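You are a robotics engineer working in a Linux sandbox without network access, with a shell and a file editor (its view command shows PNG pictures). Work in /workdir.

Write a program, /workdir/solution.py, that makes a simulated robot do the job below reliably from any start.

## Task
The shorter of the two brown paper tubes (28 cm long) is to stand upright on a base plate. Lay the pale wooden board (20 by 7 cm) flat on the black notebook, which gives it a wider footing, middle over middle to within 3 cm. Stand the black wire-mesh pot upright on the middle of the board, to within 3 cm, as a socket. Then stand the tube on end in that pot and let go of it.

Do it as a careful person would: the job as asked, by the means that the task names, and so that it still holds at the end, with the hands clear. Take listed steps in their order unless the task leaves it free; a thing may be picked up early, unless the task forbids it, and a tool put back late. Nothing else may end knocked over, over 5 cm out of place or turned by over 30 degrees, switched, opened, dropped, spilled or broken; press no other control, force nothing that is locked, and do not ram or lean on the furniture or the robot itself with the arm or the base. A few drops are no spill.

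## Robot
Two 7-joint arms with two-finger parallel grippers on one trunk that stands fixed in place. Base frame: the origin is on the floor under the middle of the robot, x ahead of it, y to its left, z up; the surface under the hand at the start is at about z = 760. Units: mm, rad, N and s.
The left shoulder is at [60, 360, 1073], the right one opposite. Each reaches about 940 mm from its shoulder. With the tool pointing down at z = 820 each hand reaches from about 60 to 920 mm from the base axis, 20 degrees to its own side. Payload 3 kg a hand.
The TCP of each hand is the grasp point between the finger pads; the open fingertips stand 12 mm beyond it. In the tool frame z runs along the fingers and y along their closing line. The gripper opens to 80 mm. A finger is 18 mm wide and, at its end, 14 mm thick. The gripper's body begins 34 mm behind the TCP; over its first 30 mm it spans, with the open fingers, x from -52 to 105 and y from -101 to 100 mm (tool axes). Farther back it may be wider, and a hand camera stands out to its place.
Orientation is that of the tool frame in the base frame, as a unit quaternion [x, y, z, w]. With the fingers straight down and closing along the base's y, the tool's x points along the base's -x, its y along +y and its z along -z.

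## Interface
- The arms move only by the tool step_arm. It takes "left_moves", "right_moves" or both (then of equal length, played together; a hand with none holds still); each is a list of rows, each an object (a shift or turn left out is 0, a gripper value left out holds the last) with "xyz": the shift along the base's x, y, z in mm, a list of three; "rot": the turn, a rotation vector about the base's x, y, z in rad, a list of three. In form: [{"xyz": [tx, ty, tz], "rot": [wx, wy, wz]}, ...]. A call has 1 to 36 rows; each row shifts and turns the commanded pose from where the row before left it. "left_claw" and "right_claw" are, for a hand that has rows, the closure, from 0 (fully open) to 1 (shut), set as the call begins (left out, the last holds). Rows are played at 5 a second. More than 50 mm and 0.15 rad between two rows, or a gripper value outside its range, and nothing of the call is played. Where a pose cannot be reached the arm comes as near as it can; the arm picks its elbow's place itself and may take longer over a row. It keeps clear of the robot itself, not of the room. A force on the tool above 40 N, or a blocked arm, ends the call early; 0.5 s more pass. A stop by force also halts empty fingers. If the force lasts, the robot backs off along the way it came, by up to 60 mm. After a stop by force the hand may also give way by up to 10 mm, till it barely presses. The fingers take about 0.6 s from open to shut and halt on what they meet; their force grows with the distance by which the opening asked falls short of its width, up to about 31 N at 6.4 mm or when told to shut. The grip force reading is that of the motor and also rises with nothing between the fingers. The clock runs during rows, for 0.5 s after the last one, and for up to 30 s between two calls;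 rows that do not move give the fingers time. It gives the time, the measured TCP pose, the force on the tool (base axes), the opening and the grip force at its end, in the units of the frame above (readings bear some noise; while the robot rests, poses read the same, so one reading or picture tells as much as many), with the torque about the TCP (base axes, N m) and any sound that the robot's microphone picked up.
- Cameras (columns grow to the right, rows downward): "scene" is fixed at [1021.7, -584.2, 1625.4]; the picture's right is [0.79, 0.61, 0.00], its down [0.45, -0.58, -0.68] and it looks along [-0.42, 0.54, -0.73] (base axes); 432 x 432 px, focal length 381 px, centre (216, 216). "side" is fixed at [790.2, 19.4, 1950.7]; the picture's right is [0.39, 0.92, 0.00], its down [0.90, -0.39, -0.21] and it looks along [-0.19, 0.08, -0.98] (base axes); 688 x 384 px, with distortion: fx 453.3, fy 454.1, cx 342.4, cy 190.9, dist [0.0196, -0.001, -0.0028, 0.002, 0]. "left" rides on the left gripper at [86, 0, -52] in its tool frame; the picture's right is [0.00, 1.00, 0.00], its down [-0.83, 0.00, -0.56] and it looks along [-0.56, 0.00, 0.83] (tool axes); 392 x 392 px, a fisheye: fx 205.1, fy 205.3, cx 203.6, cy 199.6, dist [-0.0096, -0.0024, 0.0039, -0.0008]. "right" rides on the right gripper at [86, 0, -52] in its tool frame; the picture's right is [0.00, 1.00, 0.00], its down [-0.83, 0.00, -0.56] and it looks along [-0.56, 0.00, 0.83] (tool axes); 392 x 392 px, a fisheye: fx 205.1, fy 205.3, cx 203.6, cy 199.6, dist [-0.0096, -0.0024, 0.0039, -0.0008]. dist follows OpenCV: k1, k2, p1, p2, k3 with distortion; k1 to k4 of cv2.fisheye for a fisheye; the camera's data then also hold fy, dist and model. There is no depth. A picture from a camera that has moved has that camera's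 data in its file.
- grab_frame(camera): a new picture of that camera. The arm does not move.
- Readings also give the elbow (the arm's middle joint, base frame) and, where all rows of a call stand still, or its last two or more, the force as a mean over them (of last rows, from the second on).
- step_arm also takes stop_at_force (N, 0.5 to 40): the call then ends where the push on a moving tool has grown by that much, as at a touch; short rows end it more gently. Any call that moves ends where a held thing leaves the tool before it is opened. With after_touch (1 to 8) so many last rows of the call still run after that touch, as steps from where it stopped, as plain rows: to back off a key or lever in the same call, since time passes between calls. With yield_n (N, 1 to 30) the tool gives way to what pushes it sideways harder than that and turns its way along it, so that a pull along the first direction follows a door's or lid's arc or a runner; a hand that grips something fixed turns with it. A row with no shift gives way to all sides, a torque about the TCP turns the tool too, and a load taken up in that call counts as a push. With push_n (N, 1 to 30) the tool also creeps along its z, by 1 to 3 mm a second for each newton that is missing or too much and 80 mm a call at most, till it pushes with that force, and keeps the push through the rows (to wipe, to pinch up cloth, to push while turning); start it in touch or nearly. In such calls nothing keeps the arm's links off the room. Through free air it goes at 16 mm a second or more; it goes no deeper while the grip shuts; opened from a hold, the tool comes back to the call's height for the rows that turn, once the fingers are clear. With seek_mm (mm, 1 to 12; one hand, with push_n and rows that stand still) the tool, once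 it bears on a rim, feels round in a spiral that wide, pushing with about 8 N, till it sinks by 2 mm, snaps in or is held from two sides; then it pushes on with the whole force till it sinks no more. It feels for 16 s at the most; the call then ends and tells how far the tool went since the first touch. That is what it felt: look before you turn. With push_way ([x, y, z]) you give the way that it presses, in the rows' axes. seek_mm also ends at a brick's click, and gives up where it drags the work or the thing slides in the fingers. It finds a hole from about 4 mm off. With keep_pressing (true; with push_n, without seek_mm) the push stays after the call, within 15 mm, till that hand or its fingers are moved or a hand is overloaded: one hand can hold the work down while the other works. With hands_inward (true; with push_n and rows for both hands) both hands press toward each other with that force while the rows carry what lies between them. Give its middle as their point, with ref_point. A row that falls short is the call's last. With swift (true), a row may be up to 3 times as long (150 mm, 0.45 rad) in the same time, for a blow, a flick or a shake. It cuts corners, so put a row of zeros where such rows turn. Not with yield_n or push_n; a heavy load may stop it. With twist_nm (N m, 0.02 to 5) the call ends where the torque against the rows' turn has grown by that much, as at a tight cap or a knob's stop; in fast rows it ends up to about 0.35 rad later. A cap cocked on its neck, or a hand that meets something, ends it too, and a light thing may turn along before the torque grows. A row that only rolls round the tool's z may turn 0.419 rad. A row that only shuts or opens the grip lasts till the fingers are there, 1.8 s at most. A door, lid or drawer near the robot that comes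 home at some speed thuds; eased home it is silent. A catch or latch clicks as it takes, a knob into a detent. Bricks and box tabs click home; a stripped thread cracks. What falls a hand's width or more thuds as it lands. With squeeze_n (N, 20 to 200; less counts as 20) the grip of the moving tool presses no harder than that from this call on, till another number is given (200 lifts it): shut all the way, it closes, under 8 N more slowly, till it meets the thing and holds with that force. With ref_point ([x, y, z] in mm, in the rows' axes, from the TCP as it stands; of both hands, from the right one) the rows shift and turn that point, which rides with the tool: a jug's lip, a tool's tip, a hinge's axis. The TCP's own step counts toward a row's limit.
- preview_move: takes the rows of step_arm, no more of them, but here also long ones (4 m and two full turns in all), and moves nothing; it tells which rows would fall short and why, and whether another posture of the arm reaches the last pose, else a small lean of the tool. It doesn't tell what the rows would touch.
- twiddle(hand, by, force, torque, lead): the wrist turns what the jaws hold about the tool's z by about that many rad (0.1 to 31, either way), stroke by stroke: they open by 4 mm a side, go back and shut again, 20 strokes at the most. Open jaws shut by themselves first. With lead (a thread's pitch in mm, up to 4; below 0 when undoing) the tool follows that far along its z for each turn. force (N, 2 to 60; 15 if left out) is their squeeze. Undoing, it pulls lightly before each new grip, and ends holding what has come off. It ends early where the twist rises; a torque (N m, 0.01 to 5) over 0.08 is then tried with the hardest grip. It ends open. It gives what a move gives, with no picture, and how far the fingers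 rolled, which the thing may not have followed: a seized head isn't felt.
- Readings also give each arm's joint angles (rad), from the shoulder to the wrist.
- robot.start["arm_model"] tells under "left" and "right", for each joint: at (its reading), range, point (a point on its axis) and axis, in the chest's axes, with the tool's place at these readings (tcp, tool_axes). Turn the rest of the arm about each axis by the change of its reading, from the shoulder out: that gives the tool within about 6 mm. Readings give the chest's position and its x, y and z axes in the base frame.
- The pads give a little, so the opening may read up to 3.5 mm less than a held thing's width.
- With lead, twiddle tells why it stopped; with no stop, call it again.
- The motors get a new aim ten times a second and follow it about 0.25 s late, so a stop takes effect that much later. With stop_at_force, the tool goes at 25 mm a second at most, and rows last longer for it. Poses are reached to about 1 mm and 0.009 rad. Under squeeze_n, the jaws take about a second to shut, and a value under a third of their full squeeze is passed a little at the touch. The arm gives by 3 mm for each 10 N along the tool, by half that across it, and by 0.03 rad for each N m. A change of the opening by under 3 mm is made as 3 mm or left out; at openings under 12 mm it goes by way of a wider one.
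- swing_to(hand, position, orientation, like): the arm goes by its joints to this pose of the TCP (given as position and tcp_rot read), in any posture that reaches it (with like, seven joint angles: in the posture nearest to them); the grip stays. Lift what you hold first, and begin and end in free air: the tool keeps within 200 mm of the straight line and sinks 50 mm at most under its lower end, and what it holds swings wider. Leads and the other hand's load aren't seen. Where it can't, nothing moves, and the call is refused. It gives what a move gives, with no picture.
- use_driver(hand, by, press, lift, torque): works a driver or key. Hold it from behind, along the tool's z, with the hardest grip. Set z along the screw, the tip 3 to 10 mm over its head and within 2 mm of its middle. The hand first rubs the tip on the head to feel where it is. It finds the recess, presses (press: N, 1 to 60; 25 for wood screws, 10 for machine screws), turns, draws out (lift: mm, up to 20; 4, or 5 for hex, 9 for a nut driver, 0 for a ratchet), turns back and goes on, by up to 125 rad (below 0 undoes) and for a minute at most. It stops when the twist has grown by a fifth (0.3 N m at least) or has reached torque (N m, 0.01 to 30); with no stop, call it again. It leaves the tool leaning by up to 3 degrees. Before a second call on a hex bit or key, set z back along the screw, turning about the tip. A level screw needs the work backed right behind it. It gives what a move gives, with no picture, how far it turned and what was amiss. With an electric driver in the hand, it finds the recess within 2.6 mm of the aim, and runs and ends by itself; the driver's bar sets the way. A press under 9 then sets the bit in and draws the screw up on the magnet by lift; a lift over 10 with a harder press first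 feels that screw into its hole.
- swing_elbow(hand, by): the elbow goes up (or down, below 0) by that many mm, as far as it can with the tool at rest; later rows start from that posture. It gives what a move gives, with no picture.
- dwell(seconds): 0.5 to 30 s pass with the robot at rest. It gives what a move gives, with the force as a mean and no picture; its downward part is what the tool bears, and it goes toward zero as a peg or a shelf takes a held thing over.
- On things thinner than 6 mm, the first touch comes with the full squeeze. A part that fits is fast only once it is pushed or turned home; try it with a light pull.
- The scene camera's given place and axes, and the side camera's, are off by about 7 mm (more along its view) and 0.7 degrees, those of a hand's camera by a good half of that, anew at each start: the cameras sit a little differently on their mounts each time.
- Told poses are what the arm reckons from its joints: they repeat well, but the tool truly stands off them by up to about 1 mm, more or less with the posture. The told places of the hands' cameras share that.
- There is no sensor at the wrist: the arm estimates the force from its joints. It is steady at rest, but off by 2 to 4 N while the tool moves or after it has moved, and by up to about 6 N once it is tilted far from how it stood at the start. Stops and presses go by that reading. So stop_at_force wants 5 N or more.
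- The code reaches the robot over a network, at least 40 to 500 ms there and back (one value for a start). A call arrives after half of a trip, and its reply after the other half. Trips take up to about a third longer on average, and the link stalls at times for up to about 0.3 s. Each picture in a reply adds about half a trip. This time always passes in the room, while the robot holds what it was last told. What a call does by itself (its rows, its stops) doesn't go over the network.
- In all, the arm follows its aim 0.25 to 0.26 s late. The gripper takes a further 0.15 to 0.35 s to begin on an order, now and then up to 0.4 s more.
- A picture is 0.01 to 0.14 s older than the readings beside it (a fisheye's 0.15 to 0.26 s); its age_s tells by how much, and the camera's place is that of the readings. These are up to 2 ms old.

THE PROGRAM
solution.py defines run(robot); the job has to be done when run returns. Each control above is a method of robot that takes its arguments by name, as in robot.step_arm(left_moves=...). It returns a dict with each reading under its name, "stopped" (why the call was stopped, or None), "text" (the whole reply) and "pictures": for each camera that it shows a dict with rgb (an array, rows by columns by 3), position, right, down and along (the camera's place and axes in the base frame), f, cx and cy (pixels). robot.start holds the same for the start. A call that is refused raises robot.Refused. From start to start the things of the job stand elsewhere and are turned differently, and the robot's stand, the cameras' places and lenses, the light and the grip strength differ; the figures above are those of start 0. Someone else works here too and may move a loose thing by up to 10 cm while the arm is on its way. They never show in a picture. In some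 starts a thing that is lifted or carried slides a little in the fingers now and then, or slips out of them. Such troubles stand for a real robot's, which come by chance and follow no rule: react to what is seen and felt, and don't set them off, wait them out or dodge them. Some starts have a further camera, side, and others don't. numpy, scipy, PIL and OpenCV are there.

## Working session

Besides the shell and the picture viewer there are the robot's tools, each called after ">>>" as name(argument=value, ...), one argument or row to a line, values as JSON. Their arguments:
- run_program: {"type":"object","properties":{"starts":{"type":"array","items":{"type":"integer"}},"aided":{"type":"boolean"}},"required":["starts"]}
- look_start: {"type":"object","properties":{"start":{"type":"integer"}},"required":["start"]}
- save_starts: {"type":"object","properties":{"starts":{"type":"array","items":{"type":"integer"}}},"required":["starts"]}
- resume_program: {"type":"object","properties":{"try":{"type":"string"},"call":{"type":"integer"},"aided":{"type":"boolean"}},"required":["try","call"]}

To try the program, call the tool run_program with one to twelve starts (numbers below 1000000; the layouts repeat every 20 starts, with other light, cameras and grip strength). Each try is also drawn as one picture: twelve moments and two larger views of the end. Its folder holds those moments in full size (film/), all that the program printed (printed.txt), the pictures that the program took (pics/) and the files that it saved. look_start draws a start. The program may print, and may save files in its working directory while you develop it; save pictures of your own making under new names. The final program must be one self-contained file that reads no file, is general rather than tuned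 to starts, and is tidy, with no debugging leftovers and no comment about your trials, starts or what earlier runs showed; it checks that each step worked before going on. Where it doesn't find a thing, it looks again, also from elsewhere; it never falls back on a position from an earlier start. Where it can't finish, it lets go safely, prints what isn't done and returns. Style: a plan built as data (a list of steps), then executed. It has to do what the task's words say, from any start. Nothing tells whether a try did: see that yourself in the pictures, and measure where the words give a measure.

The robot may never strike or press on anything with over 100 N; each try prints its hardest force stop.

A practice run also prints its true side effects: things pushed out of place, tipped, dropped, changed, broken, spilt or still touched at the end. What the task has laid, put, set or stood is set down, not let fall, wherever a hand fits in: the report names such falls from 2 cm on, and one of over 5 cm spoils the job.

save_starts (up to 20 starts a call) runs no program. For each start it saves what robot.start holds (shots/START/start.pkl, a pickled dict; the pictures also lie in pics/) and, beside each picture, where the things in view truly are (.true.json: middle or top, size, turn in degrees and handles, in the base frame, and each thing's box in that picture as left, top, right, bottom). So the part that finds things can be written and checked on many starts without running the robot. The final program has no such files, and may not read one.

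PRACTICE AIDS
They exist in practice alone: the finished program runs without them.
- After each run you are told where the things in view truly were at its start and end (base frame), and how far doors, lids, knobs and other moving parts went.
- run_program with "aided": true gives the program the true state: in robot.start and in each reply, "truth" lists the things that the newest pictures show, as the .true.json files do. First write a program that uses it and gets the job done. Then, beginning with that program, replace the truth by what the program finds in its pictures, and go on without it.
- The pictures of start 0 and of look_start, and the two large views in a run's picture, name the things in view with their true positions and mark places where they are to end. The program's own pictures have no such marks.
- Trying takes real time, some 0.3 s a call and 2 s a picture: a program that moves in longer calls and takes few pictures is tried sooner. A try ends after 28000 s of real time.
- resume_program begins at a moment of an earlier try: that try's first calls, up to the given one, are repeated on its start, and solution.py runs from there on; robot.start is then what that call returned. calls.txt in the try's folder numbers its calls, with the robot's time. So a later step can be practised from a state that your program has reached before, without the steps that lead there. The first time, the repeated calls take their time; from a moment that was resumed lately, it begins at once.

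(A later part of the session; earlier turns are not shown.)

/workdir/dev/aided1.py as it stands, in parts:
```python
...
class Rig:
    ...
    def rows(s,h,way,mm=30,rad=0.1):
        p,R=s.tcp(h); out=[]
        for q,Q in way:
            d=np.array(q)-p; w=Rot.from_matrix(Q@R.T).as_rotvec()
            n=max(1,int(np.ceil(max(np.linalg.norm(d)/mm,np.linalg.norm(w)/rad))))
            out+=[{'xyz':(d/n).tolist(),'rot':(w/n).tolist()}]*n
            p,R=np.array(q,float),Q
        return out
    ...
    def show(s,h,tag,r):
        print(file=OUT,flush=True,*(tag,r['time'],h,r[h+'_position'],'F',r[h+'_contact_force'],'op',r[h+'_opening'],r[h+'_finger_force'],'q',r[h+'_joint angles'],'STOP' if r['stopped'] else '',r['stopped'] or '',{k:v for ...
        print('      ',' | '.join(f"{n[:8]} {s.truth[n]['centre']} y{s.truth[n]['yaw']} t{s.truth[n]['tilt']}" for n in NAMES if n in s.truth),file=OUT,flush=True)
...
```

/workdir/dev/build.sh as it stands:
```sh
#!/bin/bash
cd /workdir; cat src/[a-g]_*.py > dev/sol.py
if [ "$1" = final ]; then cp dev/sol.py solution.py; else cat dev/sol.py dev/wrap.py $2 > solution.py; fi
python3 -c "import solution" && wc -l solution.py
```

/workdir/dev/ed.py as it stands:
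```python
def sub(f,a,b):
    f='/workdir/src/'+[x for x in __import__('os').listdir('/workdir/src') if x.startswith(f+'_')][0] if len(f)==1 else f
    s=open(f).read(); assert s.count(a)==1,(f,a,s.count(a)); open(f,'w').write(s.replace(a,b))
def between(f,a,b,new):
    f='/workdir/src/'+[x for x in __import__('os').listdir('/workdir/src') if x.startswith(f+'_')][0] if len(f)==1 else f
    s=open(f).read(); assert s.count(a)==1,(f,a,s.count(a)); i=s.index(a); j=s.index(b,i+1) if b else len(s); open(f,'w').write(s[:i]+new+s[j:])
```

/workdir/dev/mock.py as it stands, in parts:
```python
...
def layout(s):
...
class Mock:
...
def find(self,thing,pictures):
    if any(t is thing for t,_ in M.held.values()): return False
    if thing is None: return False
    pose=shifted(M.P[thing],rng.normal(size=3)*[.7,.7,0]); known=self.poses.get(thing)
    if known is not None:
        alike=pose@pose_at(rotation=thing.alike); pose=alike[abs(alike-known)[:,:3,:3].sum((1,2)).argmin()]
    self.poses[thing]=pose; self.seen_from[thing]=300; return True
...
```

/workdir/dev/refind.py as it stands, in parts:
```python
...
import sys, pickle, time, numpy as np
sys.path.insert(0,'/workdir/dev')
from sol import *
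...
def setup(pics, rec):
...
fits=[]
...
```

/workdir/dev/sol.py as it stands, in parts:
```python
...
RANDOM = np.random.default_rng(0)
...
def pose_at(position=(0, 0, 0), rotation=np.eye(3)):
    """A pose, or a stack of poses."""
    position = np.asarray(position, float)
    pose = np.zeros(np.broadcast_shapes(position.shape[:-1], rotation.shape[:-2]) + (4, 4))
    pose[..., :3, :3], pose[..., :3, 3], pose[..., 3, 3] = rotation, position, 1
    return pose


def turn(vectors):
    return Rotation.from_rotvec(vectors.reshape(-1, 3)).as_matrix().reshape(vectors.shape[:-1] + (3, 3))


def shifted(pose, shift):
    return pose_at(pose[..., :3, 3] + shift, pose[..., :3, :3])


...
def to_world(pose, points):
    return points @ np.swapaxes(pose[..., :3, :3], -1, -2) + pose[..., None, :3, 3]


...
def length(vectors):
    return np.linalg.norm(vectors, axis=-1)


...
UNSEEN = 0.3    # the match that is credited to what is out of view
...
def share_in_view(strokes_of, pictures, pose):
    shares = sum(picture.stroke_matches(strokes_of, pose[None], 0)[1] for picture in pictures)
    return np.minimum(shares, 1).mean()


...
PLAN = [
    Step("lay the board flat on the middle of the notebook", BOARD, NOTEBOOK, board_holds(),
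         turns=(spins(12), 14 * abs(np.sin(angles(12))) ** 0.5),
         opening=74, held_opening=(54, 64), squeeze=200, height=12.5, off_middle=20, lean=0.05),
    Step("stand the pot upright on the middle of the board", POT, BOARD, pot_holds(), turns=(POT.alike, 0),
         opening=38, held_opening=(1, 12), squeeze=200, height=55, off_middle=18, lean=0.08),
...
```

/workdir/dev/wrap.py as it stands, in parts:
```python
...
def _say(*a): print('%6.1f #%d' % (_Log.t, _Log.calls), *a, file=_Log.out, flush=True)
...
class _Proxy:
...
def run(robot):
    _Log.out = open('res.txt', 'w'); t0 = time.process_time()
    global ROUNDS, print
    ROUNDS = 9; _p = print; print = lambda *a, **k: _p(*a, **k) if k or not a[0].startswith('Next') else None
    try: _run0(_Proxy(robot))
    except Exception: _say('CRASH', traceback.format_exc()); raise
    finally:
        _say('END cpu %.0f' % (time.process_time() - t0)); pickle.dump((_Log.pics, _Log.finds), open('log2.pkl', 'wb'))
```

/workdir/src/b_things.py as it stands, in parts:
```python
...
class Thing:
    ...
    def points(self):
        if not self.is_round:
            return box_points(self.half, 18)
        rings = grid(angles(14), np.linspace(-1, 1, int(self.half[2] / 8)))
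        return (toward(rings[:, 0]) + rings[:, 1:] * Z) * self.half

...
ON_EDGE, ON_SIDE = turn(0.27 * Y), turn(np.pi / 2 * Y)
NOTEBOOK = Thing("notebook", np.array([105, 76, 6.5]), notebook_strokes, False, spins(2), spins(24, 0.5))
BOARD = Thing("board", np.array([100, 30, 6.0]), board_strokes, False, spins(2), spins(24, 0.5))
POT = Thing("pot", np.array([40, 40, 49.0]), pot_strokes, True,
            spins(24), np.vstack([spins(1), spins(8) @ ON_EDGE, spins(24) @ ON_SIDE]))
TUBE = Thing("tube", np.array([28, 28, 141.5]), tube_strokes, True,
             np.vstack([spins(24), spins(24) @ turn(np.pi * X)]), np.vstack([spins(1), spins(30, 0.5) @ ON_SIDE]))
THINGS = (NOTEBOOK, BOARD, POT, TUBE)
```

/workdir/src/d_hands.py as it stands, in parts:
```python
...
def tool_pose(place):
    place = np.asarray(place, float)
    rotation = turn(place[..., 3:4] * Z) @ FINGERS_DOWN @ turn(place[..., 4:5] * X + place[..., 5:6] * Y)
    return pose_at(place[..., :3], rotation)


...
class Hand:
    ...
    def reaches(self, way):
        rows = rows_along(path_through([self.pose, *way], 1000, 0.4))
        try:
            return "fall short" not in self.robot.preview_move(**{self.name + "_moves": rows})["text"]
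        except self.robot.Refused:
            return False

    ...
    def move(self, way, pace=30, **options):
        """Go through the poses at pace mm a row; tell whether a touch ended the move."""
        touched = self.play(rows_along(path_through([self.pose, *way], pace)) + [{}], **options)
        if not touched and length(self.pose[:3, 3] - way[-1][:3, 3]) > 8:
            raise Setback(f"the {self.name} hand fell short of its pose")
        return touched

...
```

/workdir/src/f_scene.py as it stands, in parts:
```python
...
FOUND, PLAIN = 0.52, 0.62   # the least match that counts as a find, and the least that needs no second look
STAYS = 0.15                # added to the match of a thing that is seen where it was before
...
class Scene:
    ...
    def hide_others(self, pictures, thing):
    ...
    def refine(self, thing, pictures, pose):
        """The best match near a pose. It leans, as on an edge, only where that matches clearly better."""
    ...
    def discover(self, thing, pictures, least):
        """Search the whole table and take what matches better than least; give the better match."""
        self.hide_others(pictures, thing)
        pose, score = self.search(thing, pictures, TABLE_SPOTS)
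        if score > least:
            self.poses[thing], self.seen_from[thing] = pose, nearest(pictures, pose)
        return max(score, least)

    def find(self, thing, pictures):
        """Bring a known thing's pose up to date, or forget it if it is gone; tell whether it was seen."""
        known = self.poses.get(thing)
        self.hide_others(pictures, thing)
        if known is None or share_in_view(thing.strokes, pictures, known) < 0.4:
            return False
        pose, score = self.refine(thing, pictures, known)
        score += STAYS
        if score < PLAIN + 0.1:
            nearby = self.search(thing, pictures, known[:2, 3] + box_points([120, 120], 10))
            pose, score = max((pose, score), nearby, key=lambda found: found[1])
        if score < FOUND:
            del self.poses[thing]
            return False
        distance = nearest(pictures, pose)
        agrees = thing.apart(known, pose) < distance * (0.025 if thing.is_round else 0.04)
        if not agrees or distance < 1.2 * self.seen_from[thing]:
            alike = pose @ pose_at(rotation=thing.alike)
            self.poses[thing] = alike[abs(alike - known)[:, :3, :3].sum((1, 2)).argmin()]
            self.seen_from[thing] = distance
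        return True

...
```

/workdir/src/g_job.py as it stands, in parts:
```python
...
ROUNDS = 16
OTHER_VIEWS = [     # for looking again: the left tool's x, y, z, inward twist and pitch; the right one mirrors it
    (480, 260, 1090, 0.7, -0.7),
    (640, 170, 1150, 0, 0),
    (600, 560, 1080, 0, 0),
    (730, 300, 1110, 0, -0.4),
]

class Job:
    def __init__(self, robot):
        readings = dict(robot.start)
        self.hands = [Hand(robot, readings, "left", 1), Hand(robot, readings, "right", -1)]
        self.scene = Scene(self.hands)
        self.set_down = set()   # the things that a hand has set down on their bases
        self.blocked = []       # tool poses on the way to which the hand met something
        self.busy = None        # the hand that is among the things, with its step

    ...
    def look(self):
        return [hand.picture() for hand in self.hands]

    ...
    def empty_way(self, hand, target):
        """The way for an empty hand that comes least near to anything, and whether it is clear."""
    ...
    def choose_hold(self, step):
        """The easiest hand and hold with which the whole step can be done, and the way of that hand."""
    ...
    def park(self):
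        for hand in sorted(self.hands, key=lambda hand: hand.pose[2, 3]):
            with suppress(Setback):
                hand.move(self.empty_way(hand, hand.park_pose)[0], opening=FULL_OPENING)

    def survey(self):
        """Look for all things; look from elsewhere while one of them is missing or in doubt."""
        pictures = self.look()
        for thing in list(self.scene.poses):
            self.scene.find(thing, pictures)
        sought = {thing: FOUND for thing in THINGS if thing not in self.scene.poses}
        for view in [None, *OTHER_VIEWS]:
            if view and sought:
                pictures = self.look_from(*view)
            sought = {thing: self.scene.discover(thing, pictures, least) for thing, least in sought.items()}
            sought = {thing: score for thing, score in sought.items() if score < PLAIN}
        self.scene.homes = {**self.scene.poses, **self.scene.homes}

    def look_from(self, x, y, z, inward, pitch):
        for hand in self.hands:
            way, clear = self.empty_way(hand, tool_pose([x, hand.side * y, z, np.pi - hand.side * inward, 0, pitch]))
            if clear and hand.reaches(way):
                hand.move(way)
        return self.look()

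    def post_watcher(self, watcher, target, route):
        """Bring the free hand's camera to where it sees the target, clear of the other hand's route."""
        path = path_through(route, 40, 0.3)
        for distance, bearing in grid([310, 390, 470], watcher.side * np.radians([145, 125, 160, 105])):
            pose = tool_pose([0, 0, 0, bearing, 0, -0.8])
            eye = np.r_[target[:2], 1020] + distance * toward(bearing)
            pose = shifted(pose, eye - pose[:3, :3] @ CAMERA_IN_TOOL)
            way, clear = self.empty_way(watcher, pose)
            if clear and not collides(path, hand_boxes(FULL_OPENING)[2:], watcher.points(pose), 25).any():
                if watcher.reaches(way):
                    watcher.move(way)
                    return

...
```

```bash
cd /workdir && cat > dev/x_drop.py <<'E'

# dev: practise recovery by letting go of the load at a chosen moment
_J = []
_init0 = Job.__init__
def _init(self, robot): _init0(self, robot); _J.append(self)
Job.__init__ = _init
_step0 = _Proxy.step_arm
_plan = {}
def _step(s, **kw):
    if not _plan:
        rng = np.random.default_rng(int(abs(s.start['left_position'][0] * 1000 + s.start['right_position'][1] * 77)))
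        _plan.update(rng=rng, todo={t: rng.uniform(4, n) for t, n in DROPS})
    h = _J[0].hands['right_moves' in kw]; key = h.name + '_moves'; rows = kw[key]
    if h.load in _plan['todo']:
        k = int(_plan['todo'][h.load])
        if k >= len(rows): _plan['todo'][h.load] -= len(rows)
        else:
            del _plan['todo'][h.load]; _say('INJECT', h.load.name)
            r = _step0(s, **{**kw, key: rows[:k + 1]})
            if r['stopped']: return r
            if h.load is POT and TIP:
                ax = Rotation.from_quat(r[h.name + '_tcp_rot']).as_matrix()[:, 1] * -0.125
                _step0(s, **{key: [{'xyz': [0, 0, -2], 'rot': ax.tolist()}] * 8})
            r = dict(_step0(s, **{key: rows[k + 1:k + 4] + [{}] * 4, h.name + '_claw': 0.0 if h.load is not POT else 0.5}))
            r['stopped'] = 'the held thing left the tool'; return r
    return _step0(s, **kw)
_Proxy.step_arm = _step
DROPS, TIP = [(POT, 28), (TUBE, 50)], True
E
sed -i 's/ROUNDS = 9;/ROUNDS = 12;/' dev/wrap.py; dev/build.sh dev dev/x_drop.py
```

```text
1081 solution.py
```

>>> run_program(
  starts=[41,42,45,48],
  aided=true,
)

```text
start 41: the program ran to its end; ended at 885 s after 334 calls; force stops 0; side effects: none; picture: runs/020_start41/film.png
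truly, at the start (base frame, mm): scrap board middle [763.0, -301.0, 766.0], turned 90.0 degrees; notebook middle [705.0, 12.0, 766.0], turned -41.0 degrees; pen pot middle [780.0, 360.0, 809.0], turned 25.0 degrees; short kraft paper roll middle [790.0, 190.0, 788.0], turned -180.0 degrees
truly, at the end (base frame, mm): scrap board middle [707.0, 6.0, 779.0], turned 50.0 degrees; notebook middle [705.0, 12.0, 766.0], turned -41.0 degrees; pen pot middle [711.0, 8.0, 834.0], turned -53.0 degrees; short kraft paper roll middle [710.0, 7.0, 930.0], turned 41.0 degrees; glue stick cap middle [935.0, -350.0, 842.0], turned -70.0 degrees; bone folder middle [855.0, -315.0, 763.0], turned 96.0 degrees; glue nozzle cap middle [975.0, -230.0, 896.0], turned -110.0 degrees; glue stick middle [935.0, -350.0, 804.0], turned -70.0 degrees; spare slat middle [855.0, 472.0, 762.0], turned 91.0 degrees; spring clamp arm middle [917.0, -470.0, 773.0], turned to -0.0 degrees (shut 0.0, open 36.0); white glue bottle middle [975.0, -230.0, 823.0], turned -110.0 degrees; spring clamp middle [914.0, -501.0, 773.0], turned 2.0 degrees; stapler arm middle [885.0, -78.0, 801.0], turned to -0.0 degrees (shut 0.0, open 9.0)
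truly, parts that move: spring clamp arm turns from 0 (shut) to 36 (open) degrees: -0 at the start, -0 to -0 on the way, -0 at the end; stapler arm turns from 0 (shut) to 9 (open) degrees: -0 at the start, -0 to -0 on the way, -0 at the end; spring clamp arm turns from 0 (shut) to 36 (open) degrees: -0 at the start, -0 to -0 on the way, -0 at the end; spring clamp arm turns from 0 (shut) to 36 (open) degrees: -0 at the start, -0 to -0 on the way, -0 at the end; binder clip handle turns from 0 (shut) to 42 (open) degrees: -0 at the start, -0 to -0 on the way, -0 at the end; binder clip handle turns from 0 (shut) to 42 (open) degrees: -0 at the start, -0 to -0 on the way, -0 at the end; left glasses arm turns from 0 (shut) to 72 (open) degrees: 0 at the start, 0 to 0 on the way, 0 at the end; binder clip handle turns from 0 (shut) to 42 (open) degrees: -0 at the start, -0 to -0 on the way, -0 at the end
Setback: the pot slipped out of the fingers.
Setback: the tube slipped out of the fingers.
Setback: the pot is not to be seen.
Setback: the pot is not to be seen.
Setback: the pot is not to be seen.
Setback: the pot is not to be seen.
Setback: the pot is not to be seen.
Setback: the pot is not to be seen.
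Setback: the pot is not to be seen.
Setback: the pot is not to be seen.
Not done: stand the pot upright on the middle of the board.
Not done: stand the tube on end in the pot.

start 42: the program ran to its end; ended at 280 s after 136 calls; force stops 0; side effects: none; picture: runs/020_start42/film.png
truly, at the start (base frame, mm): scrap board middle [644.0, -365.0, 766.0], turned 90.0 degrees; notebook middle [680.0, -35.0, 766.0], turned -66.0 degrees; pen pot middle [604.0, 408.0, 809.0], turned -71.0 degrees; short kraft paper roll middle [790.0, 190.0, 788.0], turned -180.0 degrees; stapler arm middle [885.0, -78.0, 801.0], turned to -0.0 degrees (shut 0.0, open 9.0); bone folder middle [855.0, -315.0, 763.0], turned 96.0 degrees; glue nozzle cap middle [975.0, -230.0, 896.0], turned -110.0 degrees
truly, at the end (base frame, mm): scrap board middle [682.0, -41.0, 779.0], turned 25.0 degrees; notebook middle [680.0, -35.0, 766.0], turned -66.0 degrees; pen pot middle [682.0, -40.0, 834.0], turned -70.0 degrees; short kraft paper roll middle [681.0, -38.0, 930.0], turned -169.0 degrees; glue stick cap middle [935.0, -350.0, 842.0], turned -70.0 degrees; bone folder middle [855.0, -315.0, 763.0], turned 96.0 degrees; glue nozzle cap middle [975.0, -230.0, 896.0], turned -110.0 degrees; glue stick middle [935.0, -350.0, 804.0], turned -70.0 degrees; spare slat middle [855.0, 470.0, 762.0], turned 91.0 degrees; spring clamp arm middle [917.0, -470.0, 773.0], turned to -0.0 degrees (shut 0.0, open 36.0); white glue bottle middle [975.0, -230.0, 823.0], turned -110.0 degrees; spring clamp middle [914.0, -501.0, 773.0], turned 2.0 degrees; stapler arm middle [885.0, -78.0, 801.0], turned to -0.0 degrees (shut 0.0, open 9.0)
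truly, parts that move: stapler arm turns from 0 (shut) to 9 (open) degrees: -0 at the start, -0 to -0 on the way, -0 at the end; spring clamp arm turns from 0 (shut) to 36 (open) degrees: -0 at the start, -0 to -0 on the way, -0 at the end; spring clamp arm turns from 0 (shut) to 36 (open) degrees: -0 at the start, -0 to -0 on the way, -0 at the end; spring clamp arm turns from 0 (shut) to 36 (open) degrees: -0 at the start, -0 to -0 on the way, -0 at the end; binder clip handle turns from 0 (shut) to 42 (open) degrees: -0 at the start, -0 to -0 on the way, -0 at the end; binder clip handle turns from 0 (shut) to 42 (open) degrees: -0 at the start, -0 to -0 on the way, -0 at the end; left glasses arm turns from 0 (shut) to 72 (open) degrees: 0 at the start, 0 to 0 on the way, 0 at the end; binder clip handle turns from 0 (shut) to 42 (open) degrees: -0 at the start, -0 to -0 on the way, -0 at the end
Setback: the pot slipped out of the fingers.
Setback: the tube slipped out of the fingers.
Done.

start 45: the program ran to its end; ended at 417 s after 187 calls; force stops 0; side effects: none; picture: runs/020_start45/film.png
truly, at the start (base frame, mm): scrap board middle [701.0, -333.0, 766.0], turned 90.0 degrees; notebook middle [713.0, -5.0, 766.0], turned -176.0 degrees; pen pot middle [677.0, 364.0, 809.0], turned 85.0 degrees; short kraft paper roll middle [846.0, 339.0, 788.0], turned -88.0 degrees
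truly, at the end (base frame, mm): scrap board middle [709.0, -6.0, 779.0], turned 94.0 degrees; notebook middle [713.0, -5.0, 766.0], turned -176.0 degrees; pen pot middle [706.0, -8.0, 834.0], turned 60.0 degrees; short kraft paper roll middle [901.0, 102.0, 788.0], turned -99.0 degrees; bone folder middle [905.0, -315.0, 763.0], turned 96.0 degrees; glue stick cap middle [985.0, -350.0, 842.0], turned -70.0 degrees; spare slat middle [905.0, 470.0, 762.0], turned 91.0 degrees; glue nozzle cap middle [1025.0, -230.0, 896.0], turned -110.0 degrees; glue stick middle [985.0, -350.0, 804.0], turned -70.0 degrees
truly, parts that move: spring clamp arm turns from 0 (shut) to 36 (open) degrees: -0 at the start, -0 to -0 on the way, -0 at the end; stapler arm turns from 0 (shut) to 9 (open) degrees: -0 at the start, -0 to -0 on the way, -0 at the end; spring clamp arm turns from 0 (shut) to 36 (open) degrees: -0 at the start, -0 to -0 on the way, -0 at the end; binder clip handle turns from 0 (shut) to 42 (open) degrees: -0 at the start, -0 to -0 on the way, -0 at the end; binder clip handle turns from 0 (shut) to 42 (open) degrees: -0 at the start, -0 to -0 on the way, -0 at the end; binder clip handle turns from 0 (shut) to 42 (open) degrees: -0 at the start, -0 to -0 on the way, -0 at the end; left glasses arm turns from 0 (shut) to 72 (open) degrees: 0 at the start, 0 to 0 on the way, 0 at the end; spring clamp arm turns from 0 (shut) to 36 (open) degrees: -0 at the start, -0 to -0 on the way, -0 at the end
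Setback: the board is not where it was seen before.
Setback: the pot slipped out of the fingers.
Setback: the tube slipped out of the fingers.
Setback: neither hand has a free way to take and place the tube.
Setback: neither hand has a free way to take and place the tube.
Setback: neither hand has a free way to take and place the tube.
Setback: neither hand has a free way to take and place the tube.
Setback: neither hand has a free way to take and place the tube.
Setback: neither hand has a free way to take and place the tube.
Setback: neither hand has a free way to take and place the tube.
Not done: stand the tube on end in the pot.

start 48: the program ran to its end; ended at 856 s after 409 calls; force stops 0; side effects: short kraft roll on the floor; short kraft roll was dropped, not set down; picture: runs/020_start48/film.png
truly, at the start (base frame, mm): scrap board middle [591.0, -282.0, 766.0], turned 90.0 degrees; notebook middle [723.0, -14.0, 766.0], turned -30.0 degrees; pen pot middle [653.0, 476.0, 809.0], turned 170.0 degrees; short kraft paper roll middle [778.0, 289.0, 788.0], turned 17.0 degrees; stapler arm middle [885.0, -29.0, 801.0], turned to -0.0 degrees (shut 0.0, open 9.0); glue nozzle cap middle [975.0, -180.0, 896.0], turned -110.0 degrees
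truly, at the end (base frame, mm): scrap board middle [725.0, -17.0, 779.0], turned 60.0 degrees; notebook middle [723.0, -14.0, 766.0], turned -30.0 degrees; pen pot middle [725.0, -18.0, 834.0], turned 2.0 degrees; short kraft paper roll middle [574.0, 47.0, 28.0], turned 156.0 degrees; glue stick cap middle [935.0, -300.0, 842.0], turned -70.0 degrees; bone folder middle [855.0, -265.0, 763.0], turned 96.0 degrees; glue stick middle [935.0, -300.0, 804.0], turned -70.0 degrees; glue nozzle cap middle [975.0, -180.0, 896.0], turned -110.0 degrees; spring clamp arm middle [917.0, -420.0, 773.0], turned to -0.0 degrees (shut 0.0, open 36.0); spare slat middle [855.0, 520.0, 762.0], turned 91.0 degrees; spring clamp middle [914.0, -451.0, 773.0], turned 2.0 degrees; spring clamp arm middle [891.0, -539.0, 773.0], turned to -0.0 degrees (shut 0.0, open 36.0)
truly, parts that move: stapler arm turns from 0 (shut) to 9 (open) degrees: -0 at the start, -0 to -0 on the way, -0 at the end; spring clamp arm turns from 0 (shut) to 36 (open) degrees: -0 at the start, -0 to -0 on the way, -0 at the end; spring clamp arm turns from 0 (shut) to 36 (open) degrees: -0 at the start, -0 to -0 on the way, -0 at the end; binder clip handle turns from 0 (shut) to 42 (open) degrees: -0 at the start, -0 to -0 on the way, -0 at the end; binder clip handle turns from 0 (shut) to 42 (open) degrees: -0 at the start, -0 to -0 on the way, -0 at the end; left glasses arm turns from 0 (shut) to 72 (open) degrees: 0 at the start, 0 to 0 on the way, 0 at the end; spring clamp arm turns from 0 (shut) to 36 (open) degrees: -0 at the start, -0 to -0 on the way, -0 at the end; binder clip handle turns from 0 (shut) to 42 (open) degrees: -0 at the start, -0 to -0 on the way, -0 at the end
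Setback: the pot slipped out of the fingers.
Setback: the tube slipped out of the fingers.
Setback: the tube is not where it was seen before.
Setback: the tube is not where it was seen before.
Setback: the tube is not where it was seen before.
Setback: the tube is not where it was seen before.
Setback: the tube is not where it was seen before.
Setback: the tube is not where it was seen before.
Setback: the tube is not where it was seen before.
Setback: the tube is not where it was seen before.
Not done: stand the tube on end in the pot.
```

```bash
cd /workdir && for s in 41 45 48; do echo "== $s"; awk '/INJECT tube/{f=1} f' runs/020_start$s/res.txt | cut -c1-170 | grep -vE "mv .*\] *$|find (notebook|board)" | head -${N:-17}; done; echo; for s in 41 42 45 48; do grep -A3 "INJECT pot" runs/020_start$s/res.txt | tail -1| cut -c1-170; awk '/INJECT pot/{f=1} /STEP stand the tube/{f=0} f' runs/020_start$s/res.txt | grep -E "(disc|load) pot"| cut -c1-170; done
```

```text
== 41
 215.3 #105 INJECT tube
 219.6 #106   mv l 8 [715, 35, 1080] [275, 0, 91] op46.0/15 F [1, -4, -1]  roll[716, 25, 1059]y-95t91
 221.8 #107   mv l 6 [711, 18, 1081] [275, 0, 91] op79.8/0 F [1, -4, 1]  roll[711, 8, 931]y53t89
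 221.8 #107 SETBACK the tube slipped out of the fingers
 224.5 #108   mv l 9 [701, 137, 1079] [275, 0, 91] op79.8/0 F [2, -5, 0]  roll[710, 7, 930]y41t90
 234.8 #112 find pot [33, 34] False [0.3, 0.31, 0.3, 0.3, 0.34] None 
 234.8 #112 disc pot [33, 34] 0.52 [0.4, 0.4, 0.42] None 
 234.8 #112 disc tube [33, 34] 0.62 [0.62, 0.62, 0.63] [710, 6, 926] yaw 0 lean 0.0 err [-0.4, -0.8, -3.5]
 256.0 #118 disc pot [35, 36] 0.52 [0.39, 0.38, 0.41] None 
 272.3 #124 disc pot [37, 38] 0.52 [0.4, 0.4, 0.41] None 
 289.4 #130 disc pot [39, 40] 0.52 [0.42, 0.42, 0.44] None 
 305.5 #136 disc pot [41, 42] 0.52 [0.45, 0.45, 0.43] None 
 305.5 #136 STEP stand the pot upright on the middle of the board
 305.5 #136 SETBACK the pot is not to be seen
 318.4 #140 find tube [43, 44] True [0.59, 0.66] [709, 6, 926] yaw 0 lean 0.0 err [-0.5, -0.7, -3.5]
 318.4 #140 disc pot [43, 44] 0.52 [0.46, 0.46, 0.45] None 
 335.3 #146 disc pot [45, 46] 0.52 [0.41, 0.41, 0.42] None 
== 45
 289.5 #130 INJECT tube
 294.0 #131   mv l 16 [783, 173, 950] [273, 10, 28] op46.2/17 F [0, 3, 0]  roll[784, 192, 935]y-90t28
 296.3 #132   mv l 7 [774, 152, 986] [273, 8, 45] op80.1/0 F [-1, 2, 1]  pot[706, -8, 834]y60t0 roll[794, 126, 839]y-99t23
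 296.3 #132 SETBACK the tube slipped out of the fingers
 299.2 #133   mv l 10 [755, 236, 1070] [273, 8, 45] op80.1/0 F [-1, 3, 1]  roll[901, 102, 788]y-99t158
 308.4 #137 find pot [40, 41] True [0.57, 0.74] [708, -8, 834] yaw 170 lean 0.0 err [1.7, 0.0, 0.0]
 308.4 #137 disc tube [40, 41] 0.55 [0.54, 0.55, 0.55] [898, 101, 788] yaw 82 lean 90.0 err [-3.3, -1.0, 0.0]
 322.1 #143 disc tube [42, 43] 0.55 [0.51, 0.5, 0.5] [898, 101, 788] yaw 82 lean 90.0 err [-3.3, -1.0, 0.0]
 334.2 #149 disc tube [44, 45] 0.55 [0.55, 0.54, 0.56] [898, 101, 788] yaw 82 lean 90.0 err [-3.3, -1.0, 0.0]
 348.4 #155 disc tube [46, 47] 0.55 [0.5, 0.5, 0.63] [898, 101, 788] yaw 82 lean 90.0 err [-3.3, -1.0, 0.0]
 360.8 #161 disc tube [48, 49] 0.55 [0.55, 0.55, 0.59] [898, 101, 788] yaw 82 lean 90.0 err [-3.3, -1.0, 0.0]
 360.8 #161 STEP stand the tube on end in the pot
 360.8 #161 SETBACK neither hand has a free way to take and place the tube
 370.4 #165 find pot [50, 51] True [0.52, 0.74, 0.54, 0.52, 0.74] [708, -8, 834] yaw 170 lean 0.0 err [1.7, 0.0, 0.0]
 370.4 #165 find tube [50, 51] True [0.57, 0.57, 0.57, 0.56, 0.57] [898, 101, 788] yaw 81 lean 90.0 err [-3.5, -1.3, 0.0]
 370.4 #165 STEP stand the tube on end in the pot
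 370.4 #165 SETBACK neither hand has a free way to take and place the tube
== 48
 201.0 #108 INJECT tube
 203.8 #109   mv l 4 [730, 76, 1080] [270, 0, 90] op46.2/16 F [0, -2, 0]  roll[730, 69, 1061]y113t90
 205.9 #110   mv l 7 [728, 24, 1080] [269, 0, 90] op79.9/0 F [1, -1, 1]  roll[725, 45, 929]y77t91
 205.9 #110 SETBACK the tube slipped out of the fingers
 208.6 #111   mv l 10 [729, 144, 1080] [269, 0, 90] op79.9/0 F [1, -2, 1]  roll[564, 25, 30]y156t139
 212.2 #112   mv r 14 [650, -340, 1080] [180, -14, 0] op79.9/0 F [0, 0, 1]  roll[574, 47, 28]y156t90
 218.1 #115 find pot [34, 35] True [0.7, 0.7] [726, -21, 834] yaw 9 lean 0.0 err [0.7, -3.0, 0.0]
 218.1 #115 disc tube [34, 35] 0.54 [0.54, 0.54, 0.56] [542, 389, 902] yaw 0 lean 0.0 err [-32.0, 342.2, 873.5]
 230.9 #121 disc tube [36, 37] 0.54 [0.45, 0.45, 0.44] [542, 389, 902] yaw 0 lean 0.0 err [-32.0, 342.2, 873.5]
 241.8 #127 disc tube [38, 39] 0.54 [0.48, 0.48, 0.56] [542, 389, 902] yaw 0 lean 0.0 err [-32.0, 342.2, 873.5]
 254.4 #133 disc tube [40, 41] 0.54 [0.53, 0.53, 0.56] [542, 389, 902] yaw 0 lean 0.0 err [-32.0, 342.2, 873.5]
 265.4 #139 disc tube [42, 43] 0.54 [0.45, 0.45, 0.48] [542, 389, 902] yaw 0 lean 0.0 err [-32.0, 342.2, 873.5]
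 265.4 #139 STEP stand the tube on end in the pot
 283.7 #147 find tube [44] False [0.22, 0.32, 0.48, 0.47, 0.48] None 
 283.7 #147 SETBACK the tube is not where it was seen before
 297.5 #152 find pot [45, 46] True [0.69, 0.72] [726, -21, 834] yaw 9 lean 0.0 err [0.7, -3.0, 0.0]
 297.5 #152 disc tube [45, 46] 0.56 [0.56, 0.56, 0.59] [541, 396, 902] yaw 0 lean 0.0 err [-32.8, 348.7, 873.5]

 114.2 #55   mv l 4 [720, 152, 901] [200, 0, -57] op39.5/0 F [0, -2, -2]  board[707, 6, 779]y50t0 pot[805, 131, 809]y-50t0 roll[791, 285, 790]y178t169
 125.5 #60 disc pot [18, 19] 0.71 [0.71, 0.71, 0.72] [806, 130, 809] yaw 0 lean 0.0 err [1.2, -1.0, 0.0]
 157.2 #75 load pot [22, 23] [0.82, 0.82] prior 0.45 NEW 5.0 [780, 94, 881] yaw 140 lean 4.9 err [0.7, 2.1, 1.5]
 162.6 #79 load pot [24, 25] [0.78, 0.78] prior 0.78 kept [710, 9, 881] yaw -8 lean 0.2 err [0.4, 1.4, 1.9]
 103.9 #55   mv l 7 [614, 369, 901] [184, 1, -57] op39.8/0 F [-1, 4, -1]  pot[640, 431, 809]y-69t0
 114.3 #60 disc pot [18, 19] 0.69 [0.69, 0.69, 0.72] [640, 429, 809] yaw 0 lean 0.0 err [-0.2, -2.2, 0.0]
 145.9 #75 load pot [22, 23] [0.78, 0.78] prior 0.76 kept [671, 67, 881] yaw -58 lean 0.3 err [-0.8, -2.6, 1.6]
 150.8 #79 load pot [24, 25] [0.78, 0.78] prior 0.77 kept [681, -41, 881] yaw -149 lean 0.5 err [-1.2, -1.8, 0.8]
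 142.1 #65   mv l 7 [678, 250, 899] [199, 0, -58] op39.6/0 F [1, 4, 0]  pot[775, 288, 809]y55t0
 153.3 #70 disc pot [20, 21] 0.61 [0.61, 0.61, 0.6] [773, 286, 809] yaw 0 lean 0.0 err [-2.2, -1.8, 0.0]
 169.8 #76 disc pot [22, 23] 0.61 [0.58, 0.57, 0.58] [773, 286, 809] yaw 0 lean 0.0 err [-2.2, -1.8, 0.0]
 185.0 #82 disc pot [24, 25] 0.61 [0.5, 0.51, 0.55] [773, 286, 809] yaw 0 lean 0.0 err [-2.2, -1.8, 0.0]
 201.6 #88 disc pot [26, 27] 0.70 [0.7, 0.7, 0.7] [778, 285, 809] yaw 0 lean 0.0 err [3.1, -3.3, 0.0]
 234.6 #103 load pot [30, 31] [0.72, 0.73] prior 0.66 NEW 2.7 [736, 100, 881] yaw 91 lean 0.2 err [2.3, -1.3, 0.3]
 240.2 #107 load pot [32, 33] [0.82, 0.82] prior 0.81 kept [709, -7, 881] yaw -13 lean 0.0 err [2.2, -0.5, 1.1]
  99.4 #55   mv l 7 [668, 298, 899] [205, 0, -57] op40.1/0 F [3, -2, 0]  pot[612, 381, 800]y-65t90 roll[760, 311, 789]y25t93
 110.1 #60 disc pot [18, 19] 0.63 [0.64, 0.63, 0.63] [609, 383, 800] yaw -154 lean 90.0 err [-1.7, -1.8, 0.0]
 147.8 #76 load pot [22, 23] [0.68, 0.69] prior 0.60 NEW 4.4 [674, 81, 904] yaw 145 lean 1.6 err [-1.1, -2.1, 0.7]
 152.5 #80 load pot [24, 25] [0.68, 0.68] prior 0.66 NEW 0.6 [723, -20, 881] yaw 109 lean 0.3 err [-1.1, -1.7, 1.2]
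```

```bash
cd /workdir && export OMP_NUM_THREADS=1 OPENBLAS_NUM_THREADS=1 && python3 dev/show.py runs/020_start45 40 42 48 && cp /tmp/show.png /tmp/s45.png && python3 dev/show.py runs/020_start41 33 34 35 36 && python3 - <<'E'
import cv2,numpy as np
a=cv2.imread('/tmp/s45.png'); b=cv2.imread('/tmp/show.png')
im=np.vstack([np.hstack([a[:784,:784],a[:784,784:],a[784:,:784]]),np.hstack([b[:784,:784],b[:784,784:],b[784:,:784]])])
cv2.imwrite('/tmp/show.png',cv2.resize(im,None,fx=.6,fy=.6,interpolation=cv2.INTER_AREA))
E
grep -h -B1 -A1 "SETBACK the tube slipped" runs/0[01]*/res.txt | cut -c1-180
```

```text
 149.6 #89   mv l 36 [811, 202, 985] [197, 0, 0] op28.6 F [0, 2, -2] stopped in row 15 (left hand): the held thing left the tool roll[780, 303, 789]y18t156
 149.6 #89 SETBACK the tube slipped out of the fingers
 152.1 #90   mv l 9 [810, 202, 1105] [197, 0, 0] op0.0 F [0, 0, 0]  roll[796, 259, 788]y19t112
```

View /tmp/show.png

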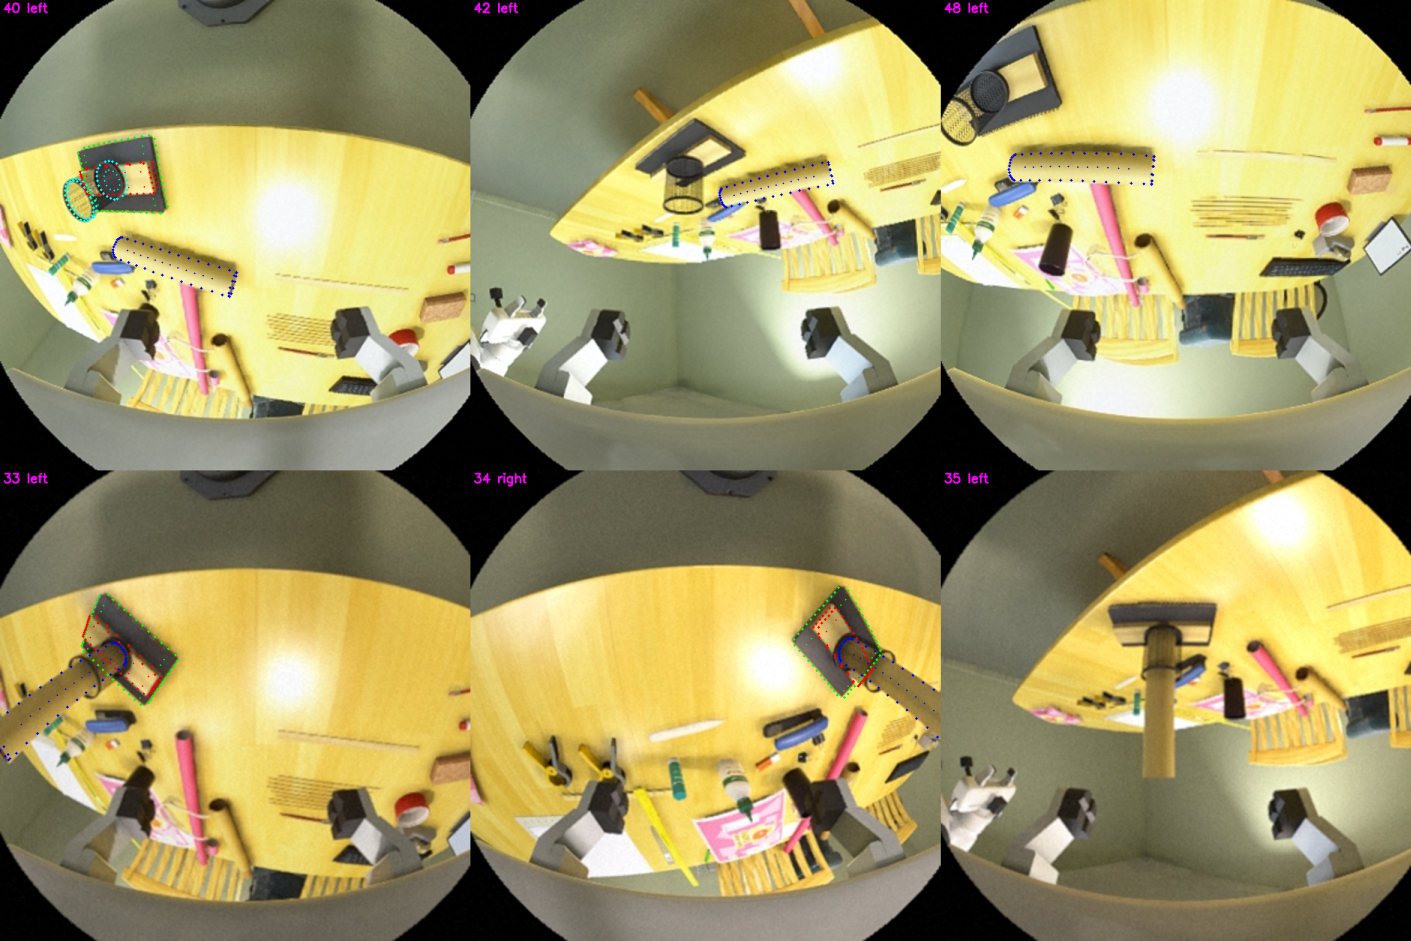

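```bash
cd /workdir && python3 - <<'E'
import sys; sys.path.insert(0,'dev')
from ed import *
between('g',"    def survey(self):","    def post_watcher(",'''    def look_from(self, poses):
        for hand, pose in zip(self.hands, poses):
            way, clear = self.empty_way(hand, pose)
            if length(pose[:3, 3] - hand.pose[:3, 3]) > 10 and clear and hand.reaches(way):
                hand.move(way)
        return self.look()

    def survey(self):
        """Seek what is missing, from elsewhere too while in doubt; then see that the rest is still there."""
        known, parked = list(self.scene.poses), [hand.park_pose for hand in self.hands]
        sought = {thing: FOUND for thing in THINGS if thing not in known}
        for poses in [parked, *other_views()]:
            if sought:
                pictures = self.look_from(poses)
                sought = {thing: self.scene.discover(thing, pictures, least) for thing, least in sought.items()}
                sought = {thing: score for thing, score in sought.items() if score < PLAIN}
        if known:
            pictures = self.look_from(parked)
            for thing in known:
                self.scene.find(thing, pictures)
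        self.scene.homes = {**self.scene.poses, **self.scene.homes}

''')
between('g',"OTHER_VIEWS = [","class Job:",'''OTHER_VIEWS = np.array([    # for looking again: the left tool's x, y, z, inward twist and pitch
    (480, 260, 1090, 0.7, -0.7),
    (640, 190, 1150, 0, 0),
    (600, 560, 1080, 0, 0),
    (720, 300, 1110, 0, -0.4),
])


def other_views():
    """Poses of the left and right tools for looking again, a little different each time."""
    for x, y, z, inward, pitch in OTHER_VIEWS + RANDOM.uniform(-1, 1, OTHER_VIEWS.shape) * [25, 25, 0, 0.15, 0.1]:
        yield [tool_pose([x, side * y, z, np.pi - side * inward, 0, pitch]) for side in (1, -1)]


''')
sub('f','''        known = self.poses.get(thing)
        self.hide_others(pictures, thing)
        if known is None or share_in_view(thing.strokes, pictures, known) < 0.4:
            return False
        pose, score = self.refine(thing, pictures, known)
        score += STAYS
''','''        if thing not in self.poses:
            return False
        self.hide_others(pictures, thing)
        known = self.poses[thing]
        in_view = share_in_view(thing.strokes, pictures, known)
        if in_view < 0.4:
            return False
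        pose, score = self.refine(thing, pictures, known)
        score += STAYS + UNSEEN * (1 - in_view)
''')
E
dev/build.sh dev dev/x_drop.py; export OMP_NUM_THREADS=1 OPENBLAS_NUM_THREADS=1; cat > /tmp/t1.py <<'E'
import sys; sys.path.insert(0,'/workdir/dev')
from refind import *
pics,finds=pickle.load(open('runs/020_start41/log2.pkl','rb'))
pot=[f[3]['poses']['pot'] for f in finds if f[1]=='pot' and f[2]==[33,34] and 'pot' in f[3]['poses']][0]
tube=[f[4] for f in finds if f[1]=='tube' and f[2]==[33,34]][0]
for rec in [f for f in finds if f[1]=='pot' and f[2][0]>=33][1:13]:
    sc,hands,P,tr=setup(pics,rec); sc.poses[POT]=pot; sc.poses[TUBE]=tube; sc.seen_from[POT]=300; fits.clear()
    r=sc.find(POT,P); print(rec[2],r,np.round(fits,2),'%.2f'%share_in_view(POT.strokes,P,pot),np.round(sc.poses[POT][:3,3]) if POT in sc.poses else None)
E
python3 /tmp/t1.py
cat > dev/reach.py <<'E'
"""where can a lying tube be taken from?"""
import sys; sys.path.insert(0,'/workdir/dev')
import mock; from mock import *
def can(a):
    x,y,yaw=a
    P=layout(5); P[BOARD]=shifted(P[NOTEBOOK],12.5*Z); P[POT]=shifted(P[BOARD],55*Z)
    P[TUBE]=pose_at([x,y,788],turn(np.radians(yaw)*Z)@ON_SIDE)
    if length(to_world(P[TUBE],TUBE.points())[:,None,:2]-to_world(P[NOTEBOOK],NOTEBOOK.points())[None,:,:2]).min()<8: return ' '
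    mock.M=Mock(5,P); job=Job(mock.M); job.park(); job.scene.poses=dict(P)
    try: job.choose_hold(PLAN[2]); return '#'
    except Setback: return '.'
if __name__=='__main__':
    from multiprocessing import Pool
    with Pool(2) as p:
        for x in range(960,500,-40):
            print(x,*[''.join(p.map(can,[(x,y,yaw) for y in range(560,-200,-60)])) for yaw in (0,45,90,135)],sep=' | ')
E
timeout 500 python3 dev/reach.py
```

```text
1092 solution.py
[33, 34] True [0.47 0.47] 0.46 [712.   9. 834.]
[35, 36] False [] 0.38 [712.   9. 834.]
[37, 38] True [0.4  0.4  0.4  0.4  0.41] 0.46 [712.   9. 834.]
[39, 40] False [] 0.05 [712.   9. 834.]
[41, 42] True [0.45 0.45] 0.45 [712.   9. 834.]
[43, 44] True [0.45 0.45] 0.48 [712.   9. 834.]
[45, 46] False [] 0.38 [712.   9. 834.]
[47, 48] True [0.37 0.39 0.39 0.39 0.4 ] 0.45 [712.   9. 834.]
[49, 50] False [] 0.05 [712.   9. 834.]
[51, 52] True [0.43 0.46] 0.46 [712.   9. 834.]
[53, 54] True [0.46 0.46] 0.45 [712.   9. 834.]
[55, 56] False [] 0.38 [712.   9. 834.]
960 | ............. | ............. | ............. | .............
920 | ..####..    . | .#####....... | ............. | .######......
880 | ########    # | ######     .# | ########....# | #########    
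840 | ########    # | ######      # | #########..## | ########     
800 | #######     # | ######      # | ######        | ########     
760 | ########    # | ######        | ######        | #######      
720 | ########    # | ######        | ######        | ######       
680 | ########    # | #######       | ######        | ######       
640 | #######     # | #######       | ######        | ######      #
600 | ########    # | ########      | ######      # | ######      #
560 | ########    # | #########     | ############# | ######     ##
520 | ########    # | #########     | ############# | #######    ##
```

```bash
cd /workdir && grep -h -B1 "SETBACK the .* slipped" runs/00[1-9]*/res.txt runs/01*/res.txt | grep mv | cut -c1-190; ls runs | wc -l
```

```text
  88.0 #49   mv l 29 [676, 498, 916] [179, 0, 0] op0.0 F [-1, 2, 0] stopped in row 7 (left hand): the held thing left the tool pot[660, 486, 809]y-53t0
 122.8 #67   mv l 27 [644, 328, 916] [166, 0, 0] op0.0 F [0, 1, 0] stopped in row 11 (left hand): the held thing left the tool pot[646, 400, 809]y-57t0
 149.6 #89   mv l 36 [811, 202, 985] [197, 0, 0] op28.6 F [0, 2, -2] stopped in row 15 (left hand): the held thing left the tool roll[780, 303, 789]y18t156
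  38.5 #19   mv r 23 [631, -329, 847] [263, 0, 0] op8.7/0 F [-1, -2, 0] stopped in row 6 (right hand): the held thing left the tool
  77.4 #37   mv r 23 [649, -20, 847] [194, 0, 0] op8.7/0 F [-1, -1, 0] stopped in row 23 (right hand): the held thing left the tool board[645, -6, 779]y14t0
  85.6 #49   mv l 29 [667, 410, 917] [178, 0, 0] op0.0/28 F [0, 1, 1] stopped in row 12 (left hand): the held thing left the tool pot[670, 399, 812]y-53t2
  40.8 #19   mv r 23 [743, -190, 847] [248, 0, 0] op6.5/0 F [0, -1, 1] stopped in row 11 (right hand): the held thing left the tool board[748, -216, 766]y71t0
  79.8 #41   mv r 12 [707, 7, 835] [229, 0, 0] op47.8/0 F [2, -1, -1] stopped in row 4 (right hand): the held thing left the tool board[707, 9, 779]y49t0
47
```

```bash
cd /workdir && sed -i 's/^DROPS, TIP = .*/DROPS, TIP = [(BOARD, 30), (TUBE, 60)], True/' dev/x_drop.py && sed -i 's/ROUNDS = 12;/ROUNDS = 9;/' dev/wrap.py && dev/build.sh dev dev/x_drop.py
```

```text
1092 solution.py
```

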